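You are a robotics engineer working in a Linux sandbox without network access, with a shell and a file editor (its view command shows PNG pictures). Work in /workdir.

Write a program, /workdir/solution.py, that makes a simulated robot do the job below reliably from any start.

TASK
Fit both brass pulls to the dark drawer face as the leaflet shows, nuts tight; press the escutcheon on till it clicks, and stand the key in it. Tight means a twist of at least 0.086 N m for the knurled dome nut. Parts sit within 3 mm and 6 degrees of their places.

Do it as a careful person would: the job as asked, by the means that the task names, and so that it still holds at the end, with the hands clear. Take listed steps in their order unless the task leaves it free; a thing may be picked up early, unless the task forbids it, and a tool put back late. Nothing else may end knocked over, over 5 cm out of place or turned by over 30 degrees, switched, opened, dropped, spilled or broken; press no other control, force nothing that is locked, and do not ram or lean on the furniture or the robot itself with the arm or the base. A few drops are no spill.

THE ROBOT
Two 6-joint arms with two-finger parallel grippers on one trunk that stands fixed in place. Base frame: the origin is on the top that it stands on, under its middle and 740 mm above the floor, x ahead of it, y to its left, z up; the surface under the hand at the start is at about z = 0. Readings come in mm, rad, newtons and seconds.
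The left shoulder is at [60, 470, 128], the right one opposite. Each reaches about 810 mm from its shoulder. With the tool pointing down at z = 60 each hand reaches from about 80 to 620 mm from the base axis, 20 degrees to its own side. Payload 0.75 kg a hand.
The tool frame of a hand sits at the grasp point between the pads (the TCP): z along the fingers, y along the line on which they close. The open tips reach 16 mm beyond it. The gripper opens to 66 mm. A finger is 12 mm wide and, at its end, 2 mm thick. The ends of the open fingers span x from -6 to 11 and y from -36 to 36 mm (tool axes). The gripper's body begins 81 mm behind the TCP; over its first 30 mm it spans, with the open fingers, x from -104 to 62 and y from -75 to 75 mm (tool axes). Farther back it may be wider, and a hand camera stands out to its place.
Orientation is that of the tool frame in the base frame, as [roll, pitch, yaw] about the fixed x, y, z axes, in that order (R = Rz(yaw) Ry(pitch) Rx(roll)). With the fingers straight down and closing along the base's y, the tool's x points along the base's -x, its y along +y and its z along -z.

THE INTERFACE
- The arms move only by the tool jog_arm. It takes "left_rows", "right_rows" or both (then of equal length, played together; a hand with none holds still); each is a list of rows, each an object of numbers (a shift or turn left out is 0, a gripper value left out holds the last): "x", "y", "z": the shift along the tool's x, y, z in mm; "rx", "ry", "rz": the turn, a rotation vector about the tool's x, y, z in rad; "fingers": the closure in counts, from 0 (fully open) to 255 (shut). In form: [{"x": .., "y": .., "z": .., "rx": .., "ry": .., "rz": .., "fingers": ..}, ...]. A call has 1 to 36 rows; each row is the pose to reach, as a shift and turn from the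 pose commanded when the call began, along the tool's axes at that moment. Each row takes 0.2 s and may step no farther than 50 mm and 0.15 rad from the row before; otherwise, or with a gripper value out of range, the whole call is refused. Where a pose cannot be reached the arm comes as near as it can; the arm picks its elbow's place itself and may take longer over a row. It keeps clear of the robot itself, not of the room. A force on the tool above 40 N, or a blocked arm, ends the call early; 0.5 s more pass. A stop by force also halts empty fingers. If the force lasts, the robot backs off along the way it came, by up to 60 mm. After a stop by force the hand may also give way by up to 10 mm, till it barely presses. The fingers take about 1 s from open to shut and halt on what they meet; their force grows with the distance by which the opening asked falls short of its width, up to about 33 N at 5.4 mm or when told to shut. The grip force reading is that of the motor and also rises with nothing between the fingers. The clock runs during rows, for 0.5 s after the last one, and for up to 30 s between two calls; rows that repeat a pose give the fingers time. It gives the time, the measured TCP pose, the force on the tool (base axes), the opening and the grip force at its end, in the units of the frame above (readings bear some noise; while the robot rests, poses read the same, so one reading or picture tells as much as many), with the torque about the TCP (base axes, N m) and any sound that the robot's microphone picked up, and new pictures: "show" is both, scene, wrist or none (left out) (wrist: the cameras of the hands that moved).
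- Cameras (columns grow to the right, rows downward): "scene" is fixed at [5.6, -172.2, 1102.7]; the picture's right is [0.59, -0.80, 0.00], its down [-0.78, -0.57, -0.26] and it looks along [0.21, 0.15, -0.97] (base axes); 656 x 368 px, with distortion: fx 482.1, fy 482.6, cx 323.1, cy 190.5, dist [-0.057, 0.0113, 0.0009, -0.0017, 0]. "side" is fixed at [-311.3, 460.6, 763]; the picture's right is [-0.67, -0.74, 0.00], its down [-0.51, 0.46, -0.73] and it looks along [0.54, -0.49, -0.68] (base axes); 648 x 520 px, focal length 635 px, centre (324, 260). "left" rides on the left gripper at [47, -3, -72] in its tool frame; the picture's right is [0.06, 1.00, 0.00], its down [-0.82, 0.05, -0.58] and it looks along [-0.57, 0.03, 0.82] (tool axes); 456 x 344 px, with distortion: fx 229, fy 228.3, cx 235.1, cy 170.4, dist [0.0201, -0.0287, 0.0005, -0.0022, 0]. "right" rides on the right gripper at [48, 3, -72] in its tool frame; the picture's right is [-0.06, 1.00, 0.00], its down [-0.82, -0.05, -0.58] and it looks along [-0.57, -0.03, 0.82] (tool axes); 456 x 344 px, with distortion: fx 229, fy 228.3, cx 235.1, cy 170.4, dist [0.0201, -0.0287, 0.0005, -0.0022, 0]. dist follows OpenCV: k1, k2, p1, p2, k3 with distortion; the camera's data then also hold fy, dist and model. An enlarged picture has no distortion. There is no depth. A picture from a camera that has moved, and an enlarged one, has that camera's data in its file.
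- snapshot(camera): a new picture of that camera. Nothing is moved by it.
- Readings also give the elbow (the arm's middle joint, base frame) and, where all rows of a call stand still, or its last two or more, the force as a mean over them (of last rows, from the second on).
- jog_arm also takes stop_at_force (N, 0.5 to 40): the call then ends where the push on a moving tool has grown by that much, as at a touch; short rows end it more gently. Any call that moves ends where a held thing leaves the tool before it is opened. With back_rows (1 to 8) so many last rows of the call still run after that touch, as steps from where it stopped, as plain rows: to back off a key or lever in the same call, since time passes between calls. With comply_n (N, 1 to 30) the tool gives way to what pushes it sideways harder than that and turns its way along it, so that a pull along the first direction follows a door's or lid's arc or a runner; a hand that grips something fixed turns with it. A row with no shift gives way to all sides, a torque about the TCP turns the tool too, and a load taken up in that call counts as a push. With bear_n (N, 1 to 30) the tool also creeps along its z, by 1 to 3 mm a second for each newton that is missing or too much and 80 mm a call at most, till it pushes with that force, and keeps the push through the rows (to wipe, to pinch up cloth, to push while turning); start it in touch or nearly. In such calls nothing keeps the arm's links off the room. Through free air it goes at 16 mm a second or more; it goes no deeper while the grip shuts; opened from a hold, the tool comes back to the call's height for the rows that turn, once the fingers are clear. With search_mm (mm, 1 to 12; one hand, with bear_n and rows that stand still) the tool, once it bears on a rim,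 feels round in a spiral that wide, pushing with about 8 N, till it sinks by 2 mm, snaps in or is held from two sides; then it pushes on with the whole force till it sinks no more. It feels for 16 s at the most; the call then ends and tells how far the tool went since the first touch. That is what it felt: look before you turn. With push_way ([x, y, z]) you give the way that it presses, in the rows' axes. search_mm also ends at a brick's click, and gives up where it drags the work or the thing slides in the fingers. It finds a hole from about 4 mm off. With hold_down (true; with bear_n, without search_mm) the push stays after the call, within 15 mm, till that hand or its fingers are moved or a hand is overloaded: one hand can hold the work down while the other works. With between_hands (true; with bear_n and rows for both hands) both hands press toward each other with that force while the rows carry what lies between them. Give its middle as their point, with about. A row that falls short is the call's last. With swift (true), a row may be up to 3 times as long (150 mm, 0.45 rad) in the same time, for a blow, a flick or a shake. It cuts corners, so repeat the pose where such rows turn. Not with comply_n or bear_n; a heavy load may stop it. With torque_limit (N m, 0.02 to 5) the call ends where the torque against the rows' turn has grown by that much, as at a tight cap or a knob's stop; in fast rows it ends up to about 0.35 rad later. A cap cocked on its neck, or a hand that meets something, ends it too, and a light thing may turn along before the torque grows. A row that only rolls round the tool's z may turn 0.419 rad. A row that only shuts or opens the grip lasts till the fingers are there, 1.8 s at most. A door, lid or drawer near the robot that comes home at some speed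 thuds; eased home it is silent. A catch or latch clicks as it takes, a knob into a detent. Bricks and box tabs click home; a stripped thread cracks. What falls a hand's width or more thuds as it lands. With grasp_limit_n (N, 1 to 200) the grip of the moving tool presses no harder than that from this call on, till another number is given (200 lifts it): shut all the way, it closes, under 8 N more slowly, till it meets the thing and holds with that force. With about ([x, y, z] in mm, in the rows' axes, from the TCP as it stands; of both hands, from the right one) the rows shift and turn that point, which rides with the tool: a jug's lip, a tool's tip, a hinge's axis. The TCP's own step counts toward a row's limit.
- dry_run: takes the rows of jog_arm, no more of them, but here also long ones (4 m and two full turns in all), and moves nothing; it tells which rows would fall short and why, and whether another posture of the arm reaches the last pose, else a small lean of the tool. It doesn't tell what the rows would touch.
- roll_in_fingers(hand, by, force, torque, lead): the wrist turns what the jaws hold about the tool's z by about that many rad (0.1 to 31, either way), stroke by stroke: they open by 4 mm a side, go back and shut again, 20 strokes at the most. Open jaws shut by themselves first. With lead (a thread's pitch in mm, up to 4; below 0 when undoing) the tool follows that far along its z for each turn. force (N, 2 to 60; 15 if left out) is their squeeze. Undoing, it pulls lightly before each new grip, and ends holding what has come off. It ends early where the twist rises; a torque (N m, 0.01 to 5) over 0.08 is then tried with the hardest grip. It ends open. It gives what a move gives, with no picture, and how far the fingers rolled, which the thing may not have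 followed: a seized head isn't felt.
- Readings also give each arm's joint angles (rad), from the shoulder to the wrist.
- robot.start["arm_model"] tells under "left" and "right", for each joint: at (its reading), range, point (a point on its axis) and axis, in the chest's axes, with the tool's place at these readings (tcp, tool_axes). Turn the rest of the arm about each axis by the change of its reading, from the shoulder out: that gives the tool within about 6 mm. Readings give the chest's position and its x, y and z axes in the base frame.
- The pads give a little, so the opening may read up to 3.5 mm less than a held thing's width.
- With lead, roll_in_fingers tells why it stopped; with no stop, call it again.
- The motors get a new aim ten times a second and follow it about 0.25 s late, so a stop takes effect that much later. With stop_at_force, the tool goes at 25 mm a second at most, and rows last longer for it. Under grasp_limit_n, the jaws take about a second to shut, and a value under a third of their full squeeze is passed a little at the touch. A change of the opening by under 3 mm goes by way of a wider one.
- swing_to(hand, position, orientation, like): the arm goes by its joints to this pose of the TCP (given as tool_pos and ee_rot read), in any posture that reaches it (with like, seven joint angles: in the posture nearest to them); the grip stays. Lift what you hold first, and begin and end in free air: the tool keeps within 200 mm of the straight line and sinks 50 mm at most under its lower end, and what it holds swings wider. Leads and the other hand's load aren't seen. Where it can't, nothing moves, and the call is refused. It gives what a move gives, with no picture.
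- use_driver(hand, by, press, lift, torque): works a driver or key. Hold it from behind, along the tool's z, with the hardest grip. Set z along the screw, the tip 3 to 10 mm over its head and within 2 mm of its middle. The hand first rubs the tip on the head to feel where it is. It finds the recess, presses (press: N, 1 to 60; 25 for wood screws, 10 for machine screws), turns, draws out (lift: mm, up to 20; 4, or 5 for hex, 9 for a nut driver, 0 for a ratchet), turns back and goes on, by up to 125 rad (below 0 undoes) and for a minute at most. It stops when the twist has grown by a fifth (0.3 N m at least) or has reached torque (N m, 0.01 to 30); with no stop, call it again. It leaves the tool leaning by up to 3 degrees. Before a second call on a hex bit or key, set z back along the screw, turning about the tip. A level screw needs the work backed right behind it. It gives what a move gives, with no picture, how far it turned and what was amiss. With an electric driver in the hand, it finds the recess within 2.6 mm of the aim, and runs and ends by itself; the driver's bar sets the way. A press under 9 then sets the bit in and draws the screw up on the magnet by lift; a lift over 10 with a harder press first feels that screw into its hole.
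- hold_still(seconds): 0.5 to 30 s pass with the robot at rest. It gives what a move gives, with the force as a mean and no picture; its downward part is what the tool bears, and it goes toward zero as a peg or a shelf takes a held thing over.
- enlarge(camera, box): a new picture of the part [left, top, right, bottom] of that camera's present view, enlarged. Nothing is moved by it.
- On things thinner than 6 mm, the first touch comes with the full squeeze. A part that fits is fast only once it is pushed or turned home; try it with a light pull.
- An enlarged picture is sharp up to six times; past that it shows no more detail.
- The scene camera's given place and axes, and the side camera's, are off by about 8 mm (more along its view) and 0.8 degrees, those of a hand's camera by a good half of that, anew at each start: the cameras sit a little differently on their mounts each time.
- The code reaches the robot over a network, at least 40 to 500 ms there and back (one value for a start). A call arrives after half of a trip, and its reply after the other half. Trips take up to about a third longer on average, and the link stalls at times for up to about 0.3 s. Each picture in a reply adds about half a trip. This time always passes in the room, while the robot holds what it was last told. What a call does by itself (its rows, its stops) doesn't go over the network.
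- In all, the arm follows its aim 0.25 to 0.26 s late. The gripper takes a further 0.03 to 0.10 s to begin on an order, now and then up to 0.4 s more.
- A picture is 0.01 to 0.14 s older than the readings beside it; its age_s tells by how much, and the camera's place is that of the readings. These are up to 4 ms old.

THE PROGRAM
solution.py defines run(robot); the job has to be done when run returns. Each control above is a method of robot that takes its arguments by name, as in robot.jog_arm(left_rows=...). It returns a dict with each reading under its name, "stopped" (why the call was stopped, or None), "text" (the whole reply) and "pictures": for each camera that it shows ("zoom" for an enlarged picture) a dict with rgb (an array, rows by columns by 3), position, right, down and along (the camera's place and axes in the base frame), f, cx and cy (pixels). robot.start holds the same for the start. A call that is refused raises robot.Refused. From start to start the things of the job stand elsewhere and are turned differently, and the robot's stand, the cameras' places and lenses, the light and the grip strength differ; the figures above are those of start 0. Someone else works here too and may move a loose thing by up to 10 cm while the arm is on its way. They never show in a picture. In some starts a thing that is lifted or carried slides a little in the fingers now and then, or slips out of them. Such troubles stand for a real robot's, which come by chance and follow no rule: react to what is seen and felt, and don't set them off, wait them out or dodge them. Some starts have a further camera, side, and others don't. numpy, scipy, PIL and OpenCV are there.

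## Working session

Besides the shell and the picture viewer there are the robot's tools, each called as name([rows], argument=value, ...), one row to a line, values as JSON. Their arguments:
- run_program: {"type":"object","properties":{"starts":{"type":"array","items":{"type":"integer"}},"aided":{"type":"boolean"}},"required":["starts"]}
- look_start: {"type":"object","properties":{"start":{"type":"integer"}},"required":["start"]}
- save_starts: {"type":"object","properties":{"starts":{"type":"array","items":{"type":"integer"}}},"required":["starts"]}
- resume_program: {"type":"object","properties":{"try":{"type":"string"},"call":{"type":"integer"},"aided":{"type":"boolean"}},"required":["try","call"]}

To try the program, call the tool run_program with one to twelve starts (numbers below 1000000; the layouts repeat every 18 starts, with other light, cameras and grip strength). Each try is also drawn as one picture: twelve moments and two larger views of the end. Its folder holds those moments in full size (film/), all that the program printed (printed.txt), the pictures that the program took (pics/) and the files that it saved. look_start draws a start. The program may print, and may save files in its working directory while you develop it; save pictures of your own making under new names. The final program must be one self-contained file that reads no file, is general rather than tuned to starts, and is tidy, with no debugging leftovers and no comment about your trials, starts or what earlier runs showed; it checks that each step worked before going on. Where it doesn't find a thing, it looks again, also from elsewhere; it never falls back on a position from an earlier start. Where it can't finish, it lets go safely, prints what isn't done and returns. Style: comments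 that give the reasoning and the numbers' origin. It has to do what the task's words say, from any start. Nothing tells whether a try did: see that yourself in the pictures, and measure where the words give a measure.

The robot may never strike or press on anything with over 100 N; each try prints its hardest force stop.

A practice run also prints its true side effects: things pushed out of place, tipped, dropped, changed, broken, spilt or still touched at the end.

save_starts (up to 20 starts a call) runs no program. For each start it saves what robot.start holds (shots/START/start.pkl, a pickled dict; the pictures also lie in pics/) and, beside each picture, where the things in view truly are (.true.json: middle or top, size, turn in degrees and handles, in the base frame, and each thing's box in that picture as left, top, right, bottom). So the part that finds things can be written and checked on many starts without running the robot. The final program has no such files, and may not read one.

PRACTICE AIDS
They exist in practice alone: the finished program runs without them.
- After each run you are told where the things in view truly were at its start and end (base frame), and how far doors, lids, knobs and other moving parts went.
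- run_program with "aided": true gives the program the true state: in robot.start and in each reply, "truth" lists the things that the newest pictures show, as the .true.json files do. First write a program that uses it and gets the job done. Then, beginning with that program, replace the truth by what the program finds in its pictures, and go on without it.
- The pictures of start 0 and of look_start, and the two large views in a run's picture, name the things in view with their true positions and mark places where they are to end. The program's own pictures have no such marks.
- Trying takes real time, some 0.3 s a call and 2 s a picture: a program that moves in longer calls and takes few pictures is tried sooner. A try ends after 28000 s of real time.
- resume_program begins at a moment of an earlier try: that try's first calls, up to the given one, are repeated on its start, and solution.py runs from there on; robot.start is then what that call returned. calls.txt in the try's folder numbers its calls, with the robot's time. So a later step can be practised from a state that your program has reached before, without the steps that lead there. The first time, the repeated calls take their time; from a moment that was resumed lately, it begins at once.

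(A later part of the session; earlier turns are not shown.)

run_program(starts=[59,66,68,54,61,65,52,53,62,77,84])

```text
start 59: the program ran to its end; ended at 1986 s after 1122 calls; force stops 0; side effects: none; picture: runs/028_start59/film.png
truly, at the start (base frame, mm): brass backplate middle [222.0, 371.0, 22.0], turned -99.0 degrees; brass bail middle [147.0, 175.0, 3.0], turned -165.0 degrees; brass backplate middle [326.0, 370.0, 19.0], turned -84.0 degrees; brass bail middle [330.0, 234.0, 17.0], turned -78.0 degrees; brass pivot collar middle [213.0, -253.0, 15.0], turned -92.0 degrees; brass pivot collar middle [195.0, -476.0, 6.0], turned -75.0 degrees; brass pivot collar middle [236.0, -357.0, 15.0], turned -12.0 degrees; brass pivot collar middle [341.0, -97.0, 6.0], turned 13.0 degrees; steel drawer key middle [313.0, -356.0, 41.0], turned -90.0 degrees; knurled dome nut middle [334.0, -53.0, 7.0], turned 119.0 degrees; knurled dome nut middle [192.0, -20.0, 7.0], turned -122.0 degrees; knurled dome nut middle [348.0, -190.0, 7.0], turned -30.0 degrees; knurled dome nut middle [147.0, -196.0, 7.0], turned 162.0 degrees; brass escutcheon middle [311.0, -252.0, 20.0], turned -80.0 degrees; brasses leaflet middle [496.0, -2.0, 133.0], turned -96.0 degrees
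truly, at the end (base frame, mm): brass backplate middle [271.0, 105.0, 39.0], turned -90.0 degrees; brass bail middle [249.0, -106.0, 40.0], turned -90.0 degrees; brass backplate middle [271.0, -106.0, 39.0], turned -90.0 degrees; brass bail middle [249.0, 105.0, 40.0], turned -89.0 degrees; brass pivot collar middle [269.0, 67.0, 44.0], turned -132.0 degrees; brass pivot collar middle [269.0, -67.0, 44.0], turned -174.0 degrees; brass pivot collar middle [269.0, -144.0, 44.0], turned 15.0 degrees; brass pivot collar middle [270.0, 143.0, 44.0], turned 174.0 degrees; steel drawer key middle [277.0, 1.0, 48.0], turned -90.0 degrees; knurled dome nut middle [269.0, 67.0, 58.0], turned 108.0 degrees; knurled dome nut middle [269.0, 143.0, 58.0], turned 137.0 degrees; knurled dome nut middle [269.0, -67.0, 58.0], turned 79.0 degrees; knurled dome nut middle [269.0, -143.0, 58.0], turned -67.0 degrees; brass escutcheon middle [279.0, 0.0, 37.0], turned -90.0 degrees; work gloves middle [548.0, 449.0, 13.0], turned -70.0 degrees; magnifying glass middle [580.0, -460.0, 9.0], turned -115.0 degrees
Trying again, as the backplate is not where it was seen.
Trying again, as the right arm stopped: stopped in row 8 (right hand): the held thing left the tool; the commanded pose is now the measured one.

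start 66: the program ran to its end; ended at 2456 s after 1438 calls; force stops 0; side effects: none; picture: runs/028_start66/film.png
truly, at the start (base frame, mm): brass backplate middle [286.0, 468.0, 21.0], turned -92.0 degrees; brass bail middle [210.0, 180.0, 3.0], turned -80.0 degrees; brass backplate middle [367.0, 467.0, 22.0], turned -95.0 degrees; brass bail middle [226.0, 344.0, 15.0], turned -36.0 degrees; brass pivot collar middle [213.0, 7.0, 6.0], turned -173.0 degrees; brass pivot collar middle [98.0, -208.0, 6.0], turned -42.0 degrees; brass pivot collar middle [162.0, -350.0, 6.0], turned 28.0 degrees; brass pivot collar middle [497.0, -251.0, 6.0], turned 71.0 degrees; steel drawer key middle [363.0, -256.0, 41.0], turned -90.0 degrees; knurled dome nut middle [409.0, 64.0, 7.0], turned -60.0 degrees; knurled dome nut middle [277.0, -98.0, 7.0], turned -114.0 degrees; knurled dome nut middle [75.0, -58.0, 7.0], turned -86.0 degrees; knurled dome nut middle [399.0, 21.0, 7.0], turned 98.0 degrees; brass escutcheon middle [358.0, -208.0, 10.0], turned -92.0 degrees; magnifying glass middle [630.0, -360.0, 9.0], turned -115.0 degrees; work gloves middle [598.0, 549.0, 13.0], turned -70.0 degrees
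truly, at the end (base frame, mm): brass backplate middle [321.0, -5.0, 39.0], turned -90.0 degrees; brass bail middle [300.0, 205.0, 40.0], turned -90.0 degrees; brass backplate middle [321.0, 205.0, 39.0], turned -90.0 degrees; brass bail middle [299.0, -5.0, 40.0], turned 90.0 degrees; brass pivot collar middle [319.0, 167.0, 44.0], turned -133.0 degrees; brass pivot collar middle [320.0, 243.0, 44.0], turned 25.0 degrees; brass pivot collar middle [319.0, -43.0, 44.0], turned 33.0 degrees; brass pivot collar middle [319.0, 34.0, 44.0], turned 51.0 degrees; steel drawer key middle [327.0, 101.0, 48.0], turned -90.0 degrees; knurled dome nut middle [319.0, 33.0, 58.0], turned 68.0 degrees; knurled dome nut middle [319.0, -43.0, 57.0], turned 84.0 degrees; knurled dome nut middle [319.0, 167.0, 58.0], turned -67.0 degrees; knurled dome nut middle [319.0, 243.0, 58.0], turned -26.0 degrees; brass escutcheon middle [329.0, 100.0, 37.0], turned -90.0 degrees; work gloves middle [598.0, 549.0, 13.0], turned -70.0 degrees; magnifying glass middle [630.0, -360.0, 9.0], turned -115.0 degrees
Trying again, as the backplate is not where it was seen.
Trying again, as the fingers shut to 0.2 mm, which is not a backplate.
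Trying again, as the fingers shut to 0.0 mm, which is not a backplate.
Trying again, as the left arm stopped: stopped in row 1 (left hand): the held thing left the tool; the commanded pose is now the measured one.
Trying again, as the fingers shut to 0.0 mm, which is not a bail.
Trying again, as the fingers shut to 0.0 mm, which is not a bail.
Trying again, as the fingers shut to 0.2 mm, which is not a bail.
Trying again, as the fingers shut to 0.0 mm, which is not a bail.
Trying again, as the fingers shut to 0.4 mm, which is not a bail.
Trying again, as the left arm stopped: stopped in row 5 (left hand): the held thing left the tool; the commanded pose is now the measured one.
Trying again, as the collar has shifted in the fingers.
Trying again, as the fingers shut to 0.1 mm, which is not a escutcheon.

start 68: the program ran to its end; ended at 1750 s after 1095 calls; force stops 0; side effects: none; picture: runs/028_start68/film.png
truly, at the start (base frame, mm): brass backplate middle [272.0, 385.0, 22.0], turned -90.0 degrees; brass bail middle [369.0, 232.0, 12.0], turned 60.0 degrees; brass backplate middle [357.0, 385.0, 22.0], turned -90.0 degrees; brass bail middle [186.0, 353.0, 6.0], turned -151.0 degrees; brass pivot collar middle [459.0, -231.0, 6.0], turned 178.0 degrees; brass pivot collar middle [383.0, -15.0, 6.0], turned -35.0 degrees; brass pivot collar middle [386.0, -61.0, 6.0], turned 109.0 degrees; brass pivot collar middle [246.0, -425.0, 6.0], turned 42.0 degrees; steel drawer key middle [363.0, -356.0, 41.0], turned -90.0 degrees; knurled dome nut middle [184.0, -289.0, 7.0], turned 94.0 degrees; knurled dome nut middle [171.0, -107.0, 7.0], turned -28.0 degrees; knurled dome nut middle [460.0, -420.0, 7.0], turned 86.0 degrees;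 knurled dome nut middle [313.0, -322.0, 16.0], turned 55.0 degrees; brass escutcheon middle [302.0, -267.0, 10.0], turned -95.0 degrees; brasses leaflet middle [562.0, 27.0, 133.0], turned -93.0 degrees
truly, at the end (base frame, mm): brass backplate middle [320.0, -106.0, 39.0], turned -90.0 degrees; brass bail middle [299.0, -106.0, 40.0], turned -89.0 degrees; brass backplate middle [321.0, 105.0, 39.0], turned -90.0 degrees; brass bail middle [299.0, 105.0, 40.0], turned -90.0 degrees; brass pivot collar middle [319.0, -68.0, 44.0], turned 111.0 degrees; brass pivot collar middle [319.0, 142.0, 44.0], turned 14.0 degrees; brass pivot collar middle [319.0, 67.0, 44.0], turned -90.0 degrees; brass pivot collar middle [319.0, -143.0, 44.0], turned 8.0 degrees; steel drawer key middle [326.0, 0.0, 48.0], turned -91.0 degrees; knurled dome nut middle [319.0, 67.0, 58.0], turned -89.0 degrees; knurled dome nut middle [319.0, 143.0, 58.0], turned -3.0 degrees; knurled dome nut middle [319.0, -143.0, 58.0], turned -102.0 degrees; knurled dome nut middle [319.0, -67.0, 58.0], turned -117.0 degrees; brass escutcheon middle [329.0, 0.0, 37.0], turned -90.0 degrees; work gloves middle [598.0, 449.0, 13.0], turned -70.0 degrees; magnifying glass middle [630.0, -460.0, 9.0], turned -115.0 degrees

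start 54: the program ran to its end; ended at 2079 s after 1202 calls; force stops 0; side effects: none; picture: runs/028_start54/film.png
truly, at the start (base frame, mm): brass backplate middle [264.0, 273.0, 22.0], turned -91.0 degrees; brass bail middle [182.0, 193.0, 3.0], turned 118.0 degrees; brass backplate middle [344.0, 230.0, 22.0], turned -106.0 degrees; brass bail middle [193.0, 348.0, 3.0], turned 79.0 degrees; brass pivot collar middle [232.0, -111.0, 6.0], turned 123.0 degrees; brass pivot collar middle [338.0, -319.0, 15.0], turned -172.0 degrees; brass pivot collar middle [433.0, -373.0, 6.0], turned 175.0 degrees; brass pivot collar middle [321.0, -469.0, 15.0], turned -122.0 degrees; steel drawer key middle [363.0, -456.0, 41.0], turned -90.0 degrees; knurled dome nut middle [379.0, -87.0, 7.0], turned -153.0 degrees; knurled dome nut middle [181.0, -108.0, 7.0], turned -96.0 degrees; knurled dome nut middle [119.0, -166.0, 7.0], turned 129.0 degrees; knurled dome nut middle [197.0, -527.0, 7.0], turned -42.0 degrees; brass escutcheon middle [289.0, -384.0, 10.0], turned -112.0 degrees; brasses leaflet middle [553.0, -115.0, 133.0], turned -87.0 degrees; magnifying glass middle [630.0, -560.0, 9.0], turned -115.0 degrees
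truly, at the end (base frame, mm): brass backplate middle [322.0, 6.0, 39.0], turned -90.0 degrees; brass bail middle [298.0, -205.0, 40.0], turned -90.0 degrees; brass backplate middle [320.0, -206.0, 39.0], turned -90.0 degrees; brass bail middle [300.0, 4.0, 40.0], turned -90.0 degrees; brass pivot collar middle [319.0, 42.0, 44.0], turned -173.0 degrees; brass pivot collar middle [319.0, -33.0, 44.0], turned 157.0 degrees; brass pivot collar middle [320.0, -167.0, 44.0], turned -73.0 degrees; brass pivot collar middle [318.0, -243.0, 44.0], turned 62.0 degrees; steel drawer key middle [326.0, -100.0, 48.0], turned -91.0 degrees; knurled dome nut middle [319.0, 43.0, 58.0], turned 162.0 degrees; knurled dome nut middle [319.0, -33.0, 58.0], turned -7.0 degrees; knurled dome nut middle [319.0, -167.0, 58.0], turned -116.0 degrees; knurled dome nut middle [319.0, -243.0, 58.0], turned 146.0 degrees; brass escutcheon middle [328.0, -100.0, 37.0], turned -91.0 degrees; work gloves middle [598.0, 349.0, 13.0], turned -70.0 degrees; magnifying glass middle [630.0, -560.0, 9.0], turned -115.0 degrees
Trying again, as the fingers land on something beside the bail.
Trying again, as the fingers land on something beside the bail.
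Trying again, as the fingers land on something beside the bail.
Trying again, as the fingers shut to 0.3 mm, which is not a bail.
Trying again, as the fingers shut to 0.0 mm, which is not a bail.

start 61: the program ran to its end; ended at 1746 s after 961 calls; force stops 0; side effects: none; picture: runs/028_start61/film.png
truly, at the start (base frame, mm): brass backplate middle [272.0, 285.0, 22.0], turned -90.0 degrees; brass bail middle [168.0, 32.0, 3.0], turned 64.0 degrees; brass backplate middle [369.0, 271.0, 21.0], turned -85.0 degrees; brass bail middle [190.0, 286.0, 7.0], turned -6.0 degrees; brass pivot collar middle [391.0, -98.0, 6.0], turned 159.0 degrees; brass pivot collar middle [213.0, -170.0, 6.0], turned -93.0 degrees; brass pivot collar middle [294.0, -368.0, 15.0], turned -99.0 degrees; brass pivot collar middle [315.0, -428.0, 15.0], turned 178.0 degrees; steel drawer key middle [363.0, -456.0, 41.0], turned -90.0 degrees; knurled dome nut middle [541.0, -407.0, 7.0], turned 40.0 degrees; knurled dome nut middle [475.0, -457.0, 7.0], turned 104.0 degrees; brass escutcheon middle [362.0, -350.0, 20.0], turned -95.0 degrees; brasses leaflet middle [563.0, -97.0, 133.0], turned -83.0 degrees
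truly, at the end (base frame, mm): brass backplate middle [321.0, 5.0, 39.0], turned -90.0 degrees; brass bail middle [299.0, -206.0, 40.0], turned -89.0 degrees; brass backplate middle [321.0, -205.0, 39.0], turned -90.0 degrees; brass bail middle [300.0, 5.0, 40.0], turned -90.0 degrees; brass pivot collar middle [319.0, 43.0, 44.0], turned 9.0 degrees; brass pivot collar middle [319.0, -33.0, 44.0], turned -100.0 degrees; brass pivot collar middle [319.0, -168.0, 44.0], turned -79.0 degrees; brass pivot collar middle [319.0, -243.0, 44.0], turned -140.0 degrees; steel drawer key middle [326.0, -99.0, 48.0], turned -91.0 degrees; knurled dome nut middle [319.0, -33.0, 58.0], turned -125.0 degrees; knurled dome nut middle [319.0, 43.0, 58.0], turned 10.0 degrees; knurled dome nut middle [319.0, -167.0, 58.0], turned -148.0 degrees; knurled dome nut middle [319.0, -243.0, 58.0], turned -76.0 degrees; brass escutcheon middle [328.0, -100.0, 37.0], turned -90.0 degrees; work gloves middle [598.0, 349.0, 13.0], turned -70.0 degrees; magnifying glass middle [630.0, -560.0, 9.0], turned -115.0 degrees

start 65: the program ran to its end; ended at 2274 s after 1164 calls; force stops 0; side effects: none; picture: runs/028_start65/film.png
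truly, at the start (base frame, mm): brass backplate middle [275.0, 420.0, 22.0], turned -94.0 degrees; brass bail middle [193.0, 65.0, 3.0], turned -32.0 degrees; brass backplate middle [366.0, 417.0, 22.0], turned -82.0 degrees; brass bail middle [343.0, 247.0, 9.0], turned 7.0 degrees; brass pivot collar middle [235.0, -3.0, 6.0], turned 73.0 degrees; brass pivot collar middle [407.0, -441.0, 6.0], turned 157.0 degrees; brass pivot collar middle [96.0, -16.0, 6.0], turned -86.0 degrees; brass pivot collar middle [322.0, -416.0, 6.0], turned -13.0 degrees; steel drawer key middle [363.0, -306.0, 41.0], turned -90.0 degrees; knurled dome nut middle [414.0, -10.0, 7.0], turned -97.0 degrees; knurled dome nut middle [476.0, -322.0, 7.0], turned -10.0 degrees; knurled dome nut middle [120.0, -355.0, 7.0], turned -77.0 degrees; knurled dome nut middle [193.0, -101.0, 7.0], turned 101.0 degrees; brass escutcheon middle [283.0, -220.0, 10.0], turned -56.0 degrees; magnifying glass middle [630.0, -410.0, 9.0], turned -115.0 degrees; brasses leaflet middle [581.0, 56.0, 133.0], turned -84.0 degrees
truly, at the end (base frame, mm): brass backplate middle [321.0, 156.0, 39.0], turned -91.0 degrees; brass bail middle [299.0, -56.0, 40.0], turned -89.0 degrees; brass backplate middle [320.0, -56.0, 39.0], turned -90.0 degrees; brass bail middle [299.0, 154.0, 40.0], turned -91.0 degrees; brass pivot collar middle [318.0, 193.0, 44.0], turned 20.0 degrees; brass pivot collar middle [318.0, -93.0, 44.0], turned 178.0 degrees; brass pivot collar middle [319.0, 117.0, 44.0], turned -51.0 degrees; brass pivot collar middle [319.0, -17.0, 44.0], turned 17.0 degrees; steel drawer key middle [328.0, 51.0, 48.0], turned -90.0 degrees; knurled dome nut middle [319.0, 193.0, 58.0], turned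 23.0 degrees; knurled dome nut middle [319.0, -93.0, 58.0], turned -150.0 degrees; knurled dome nut middle [319.0, -17.0, 58.0], turned 176.0 degrees; knurled dome nut middle [319.0, 117.0, 58.0], turned -156.0 degrees; brass escutcheon middle [329.0, 50.0, 37.0], turned -90.0 degrees; work gloves middle [598.0, 499.0, 13.0], turned -70.0 degrees; magnifying glass middle [630.0, -410.0, 9.0], turned -115.0 degrees
Trying again, as the collar has shifted in the fingers.
Trying again, as the fingers land on something beside the escutcheon.

start 52: the program ran to its end; ended at 2535 s after 1322 calls; force stops 0; side effects: none; picture: runs/028_start52/film.png
truly, at the start (base frame, mm): brass backplate middle [222.0, 485.0, 22.0], turned -90.0 degrees; brass bail middle [353.0, 346.0, 16.0], turned -155.0 degrees; brass backplate middle [321.0, 482.0, 21.0], turned -97.0 degrees; brass bail middle [137.0, 310.0, 3.0], turned 100.0 degrees; brass pivot collar middle [313.0, -377.0, 6.0], turned -100.0 degrees; brass pivot collar middle [148.0, 58.0, 6.0], turned 179.0 degrees; brass pivot collar middle [271.0, -331.0, 6.0], turned 68.0 degrees; brass pivot collar middle [112.0, -205.0, 6.0], turned -139.0 degrees; steel drawer key middle [313.0, -256.0, 41.0], turned -90.0 degrees; knurled dome nut middle [93.0, 64.0, 7.0], turned 149.0 degrees; knurled dome nut middle [167.0, 16.0, 7.0], turned 44.0 degrees; knurled dome nut middle [143.0, -158.0, 7.0], turned -7.0 degrees; knurled dome nut middle [389.0, -27.0, 7.0], turned 69.0 degrees; brass escutcheon middle [247.0, -168.0, 10.0], turned -75.0 degrees; magnifying glass middle [580.0, -360.0, 9.0], turned -115.0 degrees; brasses leaflet middle [532.0, 151.0, 133.0], turned -89.0 degrees
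truly, at the end (base frame, mm): brass backplate middle [270.0, 205.0, 39.0], turned -90.0 degrees; brass bail middle [249.0, 205.0, 40.0], turned -90.0 degrees; brass backplate middle [270.0, -6.0, 39.0], turned -90.0 degrees; brass bail middle [248.0, -6.0, 40.0], turned -90.0 degrees; brass pivot collar middle [269.0, -43.0, 44.0], turned -96.0 degrees; brass pivot collar middle [269.0, 243.0, 44.0], turned -162.0 degrees; brass pivot collar middle [269.0, 166.0, 44.0], turned 21.0 degrees; brass pivot collar middle [270.0, 33.0, 44.0], turned -136.0 degrees; steel drawer key middle [278.0, 101.0, 48.0], turned -91.0 degrees; knurled dome nut middle [269.0, 167.0, 58.0], turned 110.0 degrees; knurled dome nut middle [269.0, 33.0, 58.0], turned -165.0 degrees; knurled dome nut middle [269.0, -43.0, 58.0], turned 73.0 degrees; knurled dome nut middle [269.0, 243.0, 58.0], turned 149.0 degrees; brass escutcheon middle [278.0, 100.0, 37.0], turned -91.0 degrees; work gloves middle [548.0, 549.0, 13.0], turned -70.0 degrees; magnifying glass middle [580.0, -360.0, 9.0], turned -115.0 degrees
Trying again, as the right arm stopped: stopped in row 10 (right hand): the held thing left the tool; the commanded pose is now the measured one.
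Trying again, as the fingers land on something beside the bail.
Trying again, as the bail is not where it was seen.
Trying again, as the collar has shifted in the fingers.
Trying again, as the right arm stopped: stopped in row 4 (right hand): the held thing left the tool; the commanded pose is now the measured one.

start 53: the program ran to its end; ended at 1962 s after 959 calls; force stops 0; side effects: none; picture: runs/028_start53/film.png
truly, at the start (base frame, mm): brass backplate middle [222.0, 335.0, 22.0], turned -90.0 degrees; brass bail middle [317.0, 170.0, 17.0], turned -62.0 degrees; brass backplate middle [321.0, 324.0, 21.0], turned -80.0 degrees; brass bail middle [138.0, 53.0, 3.0], turned -44.0 degrees; brass pivot collar middle [257.0, -332.0, 15.0], turned 179.0 degrees; brass pivot collar middle [206.0, -309.0, 15.0], turned -16.0 degrees; brass pivot collar middle [389.0, -316.0, 6.0], turned -136.0 degrees; brass pivot collar middle [361.0, -156.0, 6.0], turned -169.0 degrees; steel drawer key middle [313.0, -406.0, 41.0], turned -90.0 degrees; knurled dome nut middle [365.0, -230.0, 7.0], turned 83.0 degrees; knurled dome nut middle [210.0, -356.0, 16.0], turned -33.0 degrees; knurled dome nut middle [138.0, -90.0, 7.0], turned 163.0 degrees; knurled dome nut middle [132.0, -193.0, 7.0], turned 146.0 degrees; brass escutcheon middle [312.0, -318.0, 20.0], turned -78.0 degrees; brasses leaflet middle [510.0, -20.0, 133.0], turned -92.0 degrees; magnifying glass middle [580.0, -510.0, 9.0], turned -115.0 degrees
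truly, at the end (base frame, mm): brass backplate middle [271.0, 55.0, 39.0], turned -90.0 degrees; brass bail middle [250.0, 54.0, 40.0], turned -90.0 degrees; brass backplate middle [271.0, -155.0, 39.0], turned -90.0 degrees; brass bail middle [248.0, -156.0, 40.0], turned -90.0 degrees; brass pivot collar middle [269.0, -193.0, 44.0], turned 164.0 degrees; brass pivot collar middle [270.0, 17.0, 44.0], turned -3.0 degrees; brass pivot collar middle [269.0, -118.0, 44.0], turned -53.0 degrees; brass pivot collar middle [268.0, 93.0, 44.0], turned 164.0 degrees; steel drawer key middle [276.0, -51.0, 48.0], turned -90.0 degrees; knurled dome nut middle [269.0, -117.0, 58.0], turned 165.0 degrees; knurled dome nut middle [269.0, -193.0, 58.0], turned 110.0 degrees; knurled dome nut middle [269.0, 93.0, 58.0], turned -46.0 degrees; knurled dome nut middle [269.0, 17.0, 58.0], turned 169.0 degrees; brass escutcheon middle [278.0, -50.0, 37.0], turned -90.0 degrees; work gloves middle [548.0, 399.0, 13.0], turned -70.0 degrees; magnifying glass middle [580.0, -510.0, 9.0], turned -115.0 degrees

start 62: the program ran to its end; ended at 1680 s after 958 calls; force stops 0; side effects: none; picture: runs/028_start62/film.png
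truly, at the start (base frame, mm): brass backplate middle [273.0, 373.0, 22.0], turned -87.0 degrees; brass bail middle [161.0, 65.0, 3.0], turned 67.0 degrees; brass backplate middle [381.0, 368.0, 19.0], turned -85.0 degrees; brass bail middle [178.0, 193.0, 3.0], turned -169.0 degrees; brass pivot collar middle [290.0, -372.0, 15.0], turned 159.0 degrees; brass pivot collar middle [308.0, -189.0, 6.0], turned -91.0 degrees; brass pivot collar middle [193.0, -414.0, 6.0], turned 110.0 degrees; brass pivot collar middle [497.0, -290.0, 6.0], turned 56.0 degrees; steel drawer key middle [363.0, -356.0, 41.0], turned -90.0 degrees; knurled dome nut middle [240.0, -70.0, 7.0], turned -177.0 degrees; knurled dome nut middle [375.0, -68.0, 7.0], turned 7.0 degrees; knurled dome nut middle [174.0, -335.0, 7.0], turned -94.0 degrees; knurled dome nut middle [163.0, -198.0, 7.0], turned 117.0 degrees; brass escutcheon middle [291.0, -301.0, 10.0], turned -117.0 degrees; brasses leaflet middle [535.0, -9.0, 133.0], turned -86.0 degrees
truly, at the end (base frame, mm): brass backplate middle [322.0, 104.0, 39.0], turned -90.0 degrees; brass bail middle [299.0, -105.0, 40.0], turned -90.0 degrees; brass backplate middle [321.0, -106.0, 39.0], turned -90.0 degrees; brass bail middle [300.0, 105.0, 40.0], turned -90.0 degrees; brass pivot collar middle [319.0, -67.0, 44.0], turned -147.0 degrees; brass pivot collar middle [319.0, 143.0, 44.0], turned 152.0 degrees; brass pivot collar middle [318.0, -143.0, 44.0], turned 106.0 degrees; brass pivot collar middle [319.0, 66.0, 44.0], turned -35.0 degrees; steel drawer key middle [327.0, 1.0, 48.0], turned -91.0 degrees; knurled dome nut middle [319.0, 67.0, 58.0], turned -99.0 degrees; knurled dome nut middle [319.0, 143.0, 58.0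], turned 104.0 degrees; knurled dome nut middle [319.0, -143.0, 58.0], turned 61.0 degrees; knurled dome nut middle [319.0, -67.0, 58.0], turned -109.0 degrees; brass escutcheon middle [328.0, 0.0, 37.0], turned -90.0 degrees; work gloves middle [598.0, 449.0, 13.0], turned -70.0 degrees; magnifying glass middle [630.0, -460.0, 9.0], turned -115.0 degrees

start 77: the program ran to its end; ended at 2019 s after 1190 calls; force stops 0; side effects: none; picture: runs/028_start77/film.png
truly, at the start (base frame, mm): brass backplate middle [222.0, 371.0, 22.0], turned -99.0 degrees; brass bail middle [147.0, 175.0, 3.0], turned -165.0 degrees; brass backplate middle [326.0, 370.0, 19.0], turned -84.0 degrees; brass bail middle [330.0, 234.0, 17.0], turned -78.0 degrees; brass pivot collar middle [213.0, -253.0, 15.0], turned -92.0 degrees; brass pivot collar middle [195.0, -476.0, 6.0], turned -75.0 degrees; brass pivot collar middle [236.0, -357.0, 15.0], turned -12.0 degrees; brass pivot collar middle [341.0, -97.0, 6.0], turned 13.0 degrees; steel drawer key middle [313.0, -356.0, 41.0], turned -90.0 degrees; knurled dome nut middle [334.0, -53.0, 7.0], turned 119.0 degrees; knurled dome nut middle [192.0, -20.0, 7.0], turned -122.0 degrees; knurled dome nut middle [348.0, -190.0, 7.0], turned -30.0 degrees; knurled dome nut middle [147.0, -196.0, 7.0], turned 162.0 degrees; brass escutcheon middle [311.0, -252.0, 20.0], turned -80.0 degrees; brasses leaflet middle [496.0, -2.0, 133.0], turned -96.0 degrees
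truly, at the end (base frame, mm): brass backplate middle [271.0, -106.0, 39.0], turned -90.0 degrees; brass bail middle [249.0, -106.0, 40.0], turned -90.0 degrees; brass backplate middle [271.0, 105.0, 39.0], turned -90.0 degrees; brass bail middle [250.0, 105.0, 40.0], turned -89.0 degrees; brass pivot collar middle [269.0, 67.0, 44.0], turned -41.0 degrees; brass pivot collar middle [269.0, -67.0, 44.0], turned 139.0 degrees; brass pivot collar middle [269.0, -144.0, 44.0], turned 16.0 degrees; brass pivot collar middle [270.0, 143.0, 44.0], turned -24.0 degrees; steel drawer key middle [277.0, -1.0, 48.0], turned -91.0 degrees; knurled dome nut middle [269.0, 143.0, 58.0], turned 91.0 degrees; knurled dome nut middle [269.0, 67.0, 58.0], turned 127.0 degrees; knurled dome nut middle [269.0, -67.0, 58.0], turned 77.0 degrees; knurled dome nut middle [269.0, -143.0, 58.0], turned -66.0 degrees; brass escutcheon middle [278.0, 0.0, 37.0], turned -91.0 degrees; work gloves middle [548.0, 449.0, 13.0], turned -70.0 degrees; magnifying glass middle [580.0, -460.0, 9.0], turned -115.0 degrees
Trying again, as the right arm stopped: stopped in row 8 (right hand): the held thing left the tool; the commanded pose is now the measured one.
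Trying again, as the fingers shut to 19.7 mm, which is not a collar.
Trying again, as the nut has slipped in the fingers.
Trying again, as the right arm stopped: stopped in row 1 (right hand): the held thing left the tool; the commanded pose is now the measured one.

start 84: the program ran to its end; ended at 2005 s after 1178 calls; force stops 0; side effects: none; picture: runs/028_start84/film.png
truly, at the start (base frame, mm): brass backplate middle [286.0, 468.0, 21.0], turned -92.0 degrees; brass bail middle [210.0, 180.0, 3.0], turned -80.0 degrees; brass backplate middle [367.0, 467.0, 22.0], turned -95.0 degrees; brass bail middle [226.0, 344.0, 15.0], turned -36.0 degrees; brass pivot collar middle [213.0, 7.0, 6.0], turned -173.0 degrees; brass pivot collar middle [98.0, -208.0, 6.0], turned -42.0 degrees; brass pivot collar middle [162.0, -350.0, 6.0], turned 28.0 degrees; brass pivot collar middle [497.0, -251.0, 6.0], turned 71.0 degrees; steel drawer key middle [363.0, -256.0, 41.0], turned -90.0 degrees; knurled dome nut middle [409.0, 64.0, 7.0], turned -60.0 degrees; knurled dome nut middle [277.0, -98.0, 7.0], turned -114.0 degrees; knurled dome nut middle [75.0, -58.0, 7.0], turned -86.0 degrees; knurled dome nut middle [399.0, 21.0, 7.0], turned 98.0 degrees; brass escutcheon middle [358.0, -208.0, 10.0], turned -92.0 degrees; magnifying glass middle [630.0, -360.0, 9.0], turned -115.0 degrees; brasses leaflet middle [557.0, 113.0, 133.0], turned -84.0 degrees
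truly, at the end (base frame, mm): brass backplate middle [321.0, -6.0, 39.0], turned -90.0 degrees; brass bail middle [299.0, -5.0, 40.0], turned -90.0 degrees; brass backplate middle [320.0, 205.0, 39.0], turned -90.0 degrees; brass bail middle [299.0, 204.0, 40.0], turned -90.0 degrees; brass pivot collar middle [319.0, 243.0, 44.0], turned -125.0 degrees; brass pivot collar middle [319.0, 167.0, 44.0], turned -104.0 degrees; brass pivot collar middle [319.0, -43.0, 44.0], turned 149.0 degrees; brass pivot collar middle [320.0, 33.0, 44.0], turned 177.0 degrees; steel drawer key middle [328.0, 101.0, 48.0], turned -90.0 degrees; knurled dome nut middle [319.0, 33.0, 58.0], turned 73.0 degrees; knurled dome nut middle [319.0, -43.0, 58.0], turned 163.0 degrees; knurled dome nut middle [319.0, 167.0, 58.0], turned 172.0 degrees; knurled dome nut middle [319.0, 243.0, 58.0], turned -28.0 degrees; brass escutcheon middle [328.0, 100.0, 37.0], turned -91.0 degrees; work gloves middle [598.0, 549.0, 13.0], turned -70.0 degrees; magnifying glass middle [630.0, -360.0, 9.0], turned -115.0 degrees
Trying again, as the bail is not on its seat.
Trying again, as the bail is not on its seat.
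```

```bash
cd /workdir; cat src/40_parts.py
```

```text
# ---------------------------------------------------------------- the work
# Sizes in mm, measured in enlarged pictures. The drawer face and the parts share their
# axes when fitted: x along the row of studs, y away from the robot, z up.

FACE_HEIGHT = 36.0
FACE_HALF = np.array([175.0, 52.0])
STUD_HEIGHT = 21.0
STUD = Lathe([(0, 0), (2.4, 0), (2.4, 20.2), (1.7, STUD_HEIGHT), (0, STUD_HEIGHT)])
STUDS = np.array([(x, 4.0, 0.0) for x in (-143, -67, 67, 143)])
KEYHOLE = np.array([0.0, 12.0, 0.0])
PIN_HEIGHT = 5.5
TRAY_HEIGHT, REST_HEIGHT = 9.0, 19.0        # the trays, and the wooden rests on them


class Kind:
    """A sort of part: its shape, and the attitudes that it may be found lying in.

    Metal seen at a grazing angle mirrors what is round it and loses its own colour.
    shining lists what still shows it, as seen from above, the side and below."""

    def __init__(self, name, shape, attitudes, shining=None, metal="brass"):
        self.name, self.shape, self.attitudes, self.metal = name, shape, attitudes, metal
        self.shining = shining or [shape] * 3
        self.round = isinstance(shape, Lathe)
        self.middle = middle_of(shape)
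        self.size = 2 * np.linalg.norm(shape.cloud - self.middle, axis=1).max()

    def shine(self, way):
        """What shines when seen from that direction, in the part's axes."""
        return self.shining[1 - round(unit(way)[2] / 1.4)]

    def misses(self, pose, camera, rays):
        """By how much a camera's rays miss the whole part, and what shines of it."""
        shine = self.shine(pose.inverse()(camera.p))
        whole = miss_of(self.shape, pose, camera, rays)
        return whole, whole if shine is self.shape else miss_of(shine, pose, camera, rays)

    def outline_miss(self, pose, camera, rays):
        """Either outline may show as an edge, so the nearer one counts."""
        whole, shine = self.misses(pose, camera, rays)
        return np.where(np.abs(whole) < np.abs(shine), whole, shine)

    def lowest(self, pose):
        return float(pose(self.shape.cloud)[:, 2].min())

    @cached_property
    def silhouettes(self):
        """(mm per cell, pattern per attitude) as seen from above. A pattern adds up to
        1 over a band inside the outline and to -1 over a band outside it."""
        cell = float(np.clip(self.size / 60, 0.5, 1.2))
        half = int((self.size / 2 + 4) / cell)
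        x, y = np.mgrid[-half:half + 1, -half:half + 1] * cell
        rays = unit(np.stack([x, y, np.full(x.shape, -2000.0)], -1)).reshape(-1, 3)
        patterns = []
        for axes in self.attitudes:
            shine = self.shine(axes[2])
            miss = shine.miss(middle_of(shine) + 2000 * axes[2], rays @ axes).reshape(x.shape)
            inside, outside = (miss < 0) & (miss > -5), (miss > 1) & (miss < 4)
            patterns.append(np.float32(inside / inside.sum() - outside / outside.sum()))
        return cell, patterns


def turned_round(count, attitude=np.eye(3)):
    return [turn(UP * 2 * np.pi * n / count) @ attitude for n in range(count)]


ON_NECK_AND_RIM, ON_SIDE, ON_HEAD = (turn(X_AXIS * np.radians(angle)) for angle in (48, 90, 180))

# Origin: on the underside, between the holes.
PLATE = Kind("backplate", Sheet(mirrored([
    (0, 28), (7, 25), (11, 19.6), (13, 19), (14.5, 19.5), (20.5, 23), (22, 23.2), (23, 22.3),
    (26.3, 16.5), (28, 14.8), (35, 13.2), (37, 13.2), (47, 17.4), (48.5, 17.1), (49.3, 15.8),
    (47, 6), (52, 1), (52.2, 0), (52, -1), (46, -6), (46.7, -12.6), (46.2, -14), (45, -14.6),
    (36, -13), (31, -19), (29.7, -19.6), (28.5, -19.3), (20, -15), (14.8, -20.7),
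    (13.5, -21.3), (6, -19), (0, -24)]), [ring(38, 0, 3), ring(-38, 0, 3)], 2.0), turned_round(36))
LUGS = [(x, y, 4.0) for x in (-29.5, 29.5) for y in (-4.2, 4.2)]
OVER = Pose(turn(Y_AXIS * np.pi), (0, 0, 2.0))      # a plate turned over has the same outline

# Origin: on the underside, in the round of the keyhole.
ESCUTCHEON = Kind("escutcheon", Sheet(mirrored([
    (0, 24), (3.3, 22), (5.3, 16.8), (6.3, 16.3), (7.3, 16.7), (9.7, 19.2), (10.5, 19.2),
    (11.2, 18.6), (12.7, 13), (16.3, 11.3), (17.7, 11.3), (22.6, 14.7), (23.6, 14.3), (22.5, 5),
    (25, 0), (22, -5), (22.2, -11.6), (21.4, -12.3), (17.1, -10.8), (14.7, -15.9), (13.8, -16.3),
    (9.6, -12.6), (7, -17.4), (6.1, -17.8), (2.8, -15.8), (0, -20)]),
    [ring(16, 0, 1.7), ring(-16, 0, 1.7), ring(0, 0, 3.3), rectangle(-1.7, 1.7, -10.6, 0)], 1.6),
    turned_round(48))

# Origin: between the pivot ends, on the wire's axis. Half of it, as (x, y, radius):
HALF_BAIL = [(31.5, 0, 2), (25, 0, 2), (22.2, -1.2, 2), (21, -4, 2), (21, -9, 2), (22.5, -12, 2),
             (29.5, -18.5, 2), (31.5, -21.5, 2), (32, -24.5, 2), (31.3, -27.5, 2), (28, -33.5, 2),
             (25, -36.7, 2), (21, -38, 2), (14.5, -38, 2), (12.5, -38, 2.8), (11, -38, 2.6),
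             (6, -38, 3.6), (4, -38, 4), (0, -38, 4)]
BAIL = Kind("bail", Wire(*([(side * x, y, 0, r) for x, y, r in HALF_BAIL] for side in (-1, 1))),
            turned_round(36))

# Origin: in the middle of the underside. The collar stands on its narrow neck.
COLLAR_TOP = [(9, 11.7), (8.2, 12.5), (0, 12.5)]
COLLAR_SHAPE = Lathe([(0, 0), (4.3, 0), (4.3, 5.3), (9, 5.3)] + COLLAR_TOP)
COLLAR = Kind("collar", COLLAR_SHAPE,
              [np.eye(3), ON_HEAD] + turned_round(8, ON_SIDE) + turned_round(8, ON_NECK_AND_RIM),
              [Lathe([(0, 11.3), (9, 11.3)] + COLLAR_TOP), COLLAR_SHAPE,
               Lathe([(0, 5.3), (9, 5.3), (9, 5.9), (0, 5.9)])])
NUT_TOP = [(7.45, 7.6), (6.5, 9), (5.9, 11.2), (4.2, 13), (1.8, 13.9), (0, 14.1)]
NUT_SHAPE = Lathe([(0, 0), (7.45, 0)] + NUT_TOP)
NUT = Kind("nut", NUT_SHAPE, [np.eye(3)] + turned_round(12, ON_SIDE),
           [Lathe([(0, 3), (7.45, 3)] + NUT_TOP), NUT_SHAPE, NUT_SHAPE])

# Origin: at the shank's foot. The oval bow and the bit lie in the y-z plane.
BOW_MIDDLE = 49.0
BOW = [(0, 10.8 * np.sin(a), BOW_MIDDLE + 8.65 * np.cos(a), 2.0) for a in np.linspace(0, 2 * np.pi, 41)]
SHANK = Lathe([(0, 0), (2.5, 0), (2.5, 20), (2.5, 37.3), (3.3, 37.9), (3.3, 40), (0, 40)])
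BIT = Sheet(rectangle(-9.9, -2.2, -9.7, 0), [], 2.0), Pose(turn(Y_AXIS * np.pi / 2), (-1, 0, 0))
KEY_SHAPE = Joined((Wire(BOW), Pose()), (SHANK, Pose()), BIT)
KEY = Kind("key", KEY_SHAPE, turned_round(24)[:12], [Wire(BOW, [(0, 0, 40, 2.2), (0, 0, 38.9, 3.3)])] * 3, "steel")
WHOLE_KEY = Kind("key", KEY_SHAPE, [], metal="dim")     # as it shows against a plain ground
# The hole for shank and bit in the top of the key's block, which is 17 mm above the key's foot.
KEYWAY = Figure(mirrored([(0, 3.8), (3.8, 3.8), (3.8, -3.8), (1.8, -3.8), (1.8, -10.3), (0, -10.3)]))
ABOUT_FACE = level(0, 0, 0, np.pi)
FLAT = PLATE, BAIL, ESCUTCHEON


# ---------------------------------------------------------------- fitting parts to pictures

def refined(kind, pose, views, spread, reaches, axes=np.eye(3), pivot=None):
    """The pose at which the part's outline falls on the pictures' edges.

    spread is how far it may shift (mm) and turn (rad) along the given axes, about its
    middle or the pivot; reaches lists, round by round, how far off edges are sought."""
    pivot = kind.middle if pivot is None else pivot

    def moved(x):
        R = turn(axes @ x[3:]) @ pose.R
        return Pose(R, pose(pivot) + axes @ x[:3] - R @ pivot)

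    def misfit(x):
        trial = moved(x)
        return np.concatenate([kind.outline_miss(trial, view.camera, rays) for view, rays in sights])

    x = np.zeros(6)
    for within in reaches:
        sights = [(view, edges_near(kind, moved(x), view, within)) for view in views]
        x, _ = robust_fit(misfit, x, spread, [within / 2, within / 4, within / 8], np.zeros(6))
    return moved(x)


def edges_near(kind, pose, view, within, most=150):
    """Rays to the edges of metal that pass near the part's outline."""
    rays = view.local_rays(view.edges(kind.metal))
    offset = view.camera.inverse()(pose(kind.middle))
    rays = rays[np.linalg.norm(np.cross(rays, offset), axis=1) < kind.size / 2 + within]
    return thinned(rays[np.abs(kind.outline_miss(pose, view.camera, rays)) < within], most)


def agreement(kind, pose, views):
    """How well the part at that pose explains the pictures: 1 if it is all metal just
    inside its outline and none just outside, 0 if there is no telling the two apart."""
    scores = []
    for view in views:
        corners = view.pixels(pose(kind.shape.cloud))
        low, high = corners.min(0), corners.max(0)
        low, high = low - 0.12 * (high - low).max(), high + 0.12 * (high - low).max()
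        pixels = np.stack(np.meshgrid(*np.linspace(low, high, 90).T), -1).reshape(-1, 2)
        metal, plain = view.sample(view.mask(kind.metal), pixels)
        whole, shine = kind.misses(pose, view.camera, view.local_rays(pixels))
        inside, outside = plain & (shine < -0.2) & (shine > -1.6), plain & (whole > 0.3) & (whole < 1.7)
        if min(inside.sum(), outside.sum()) > 20:
            scores.append(metal[inside].mean() - metal[outside].mean())
    return float(np.mean(scores)) if scores else 0.0
```

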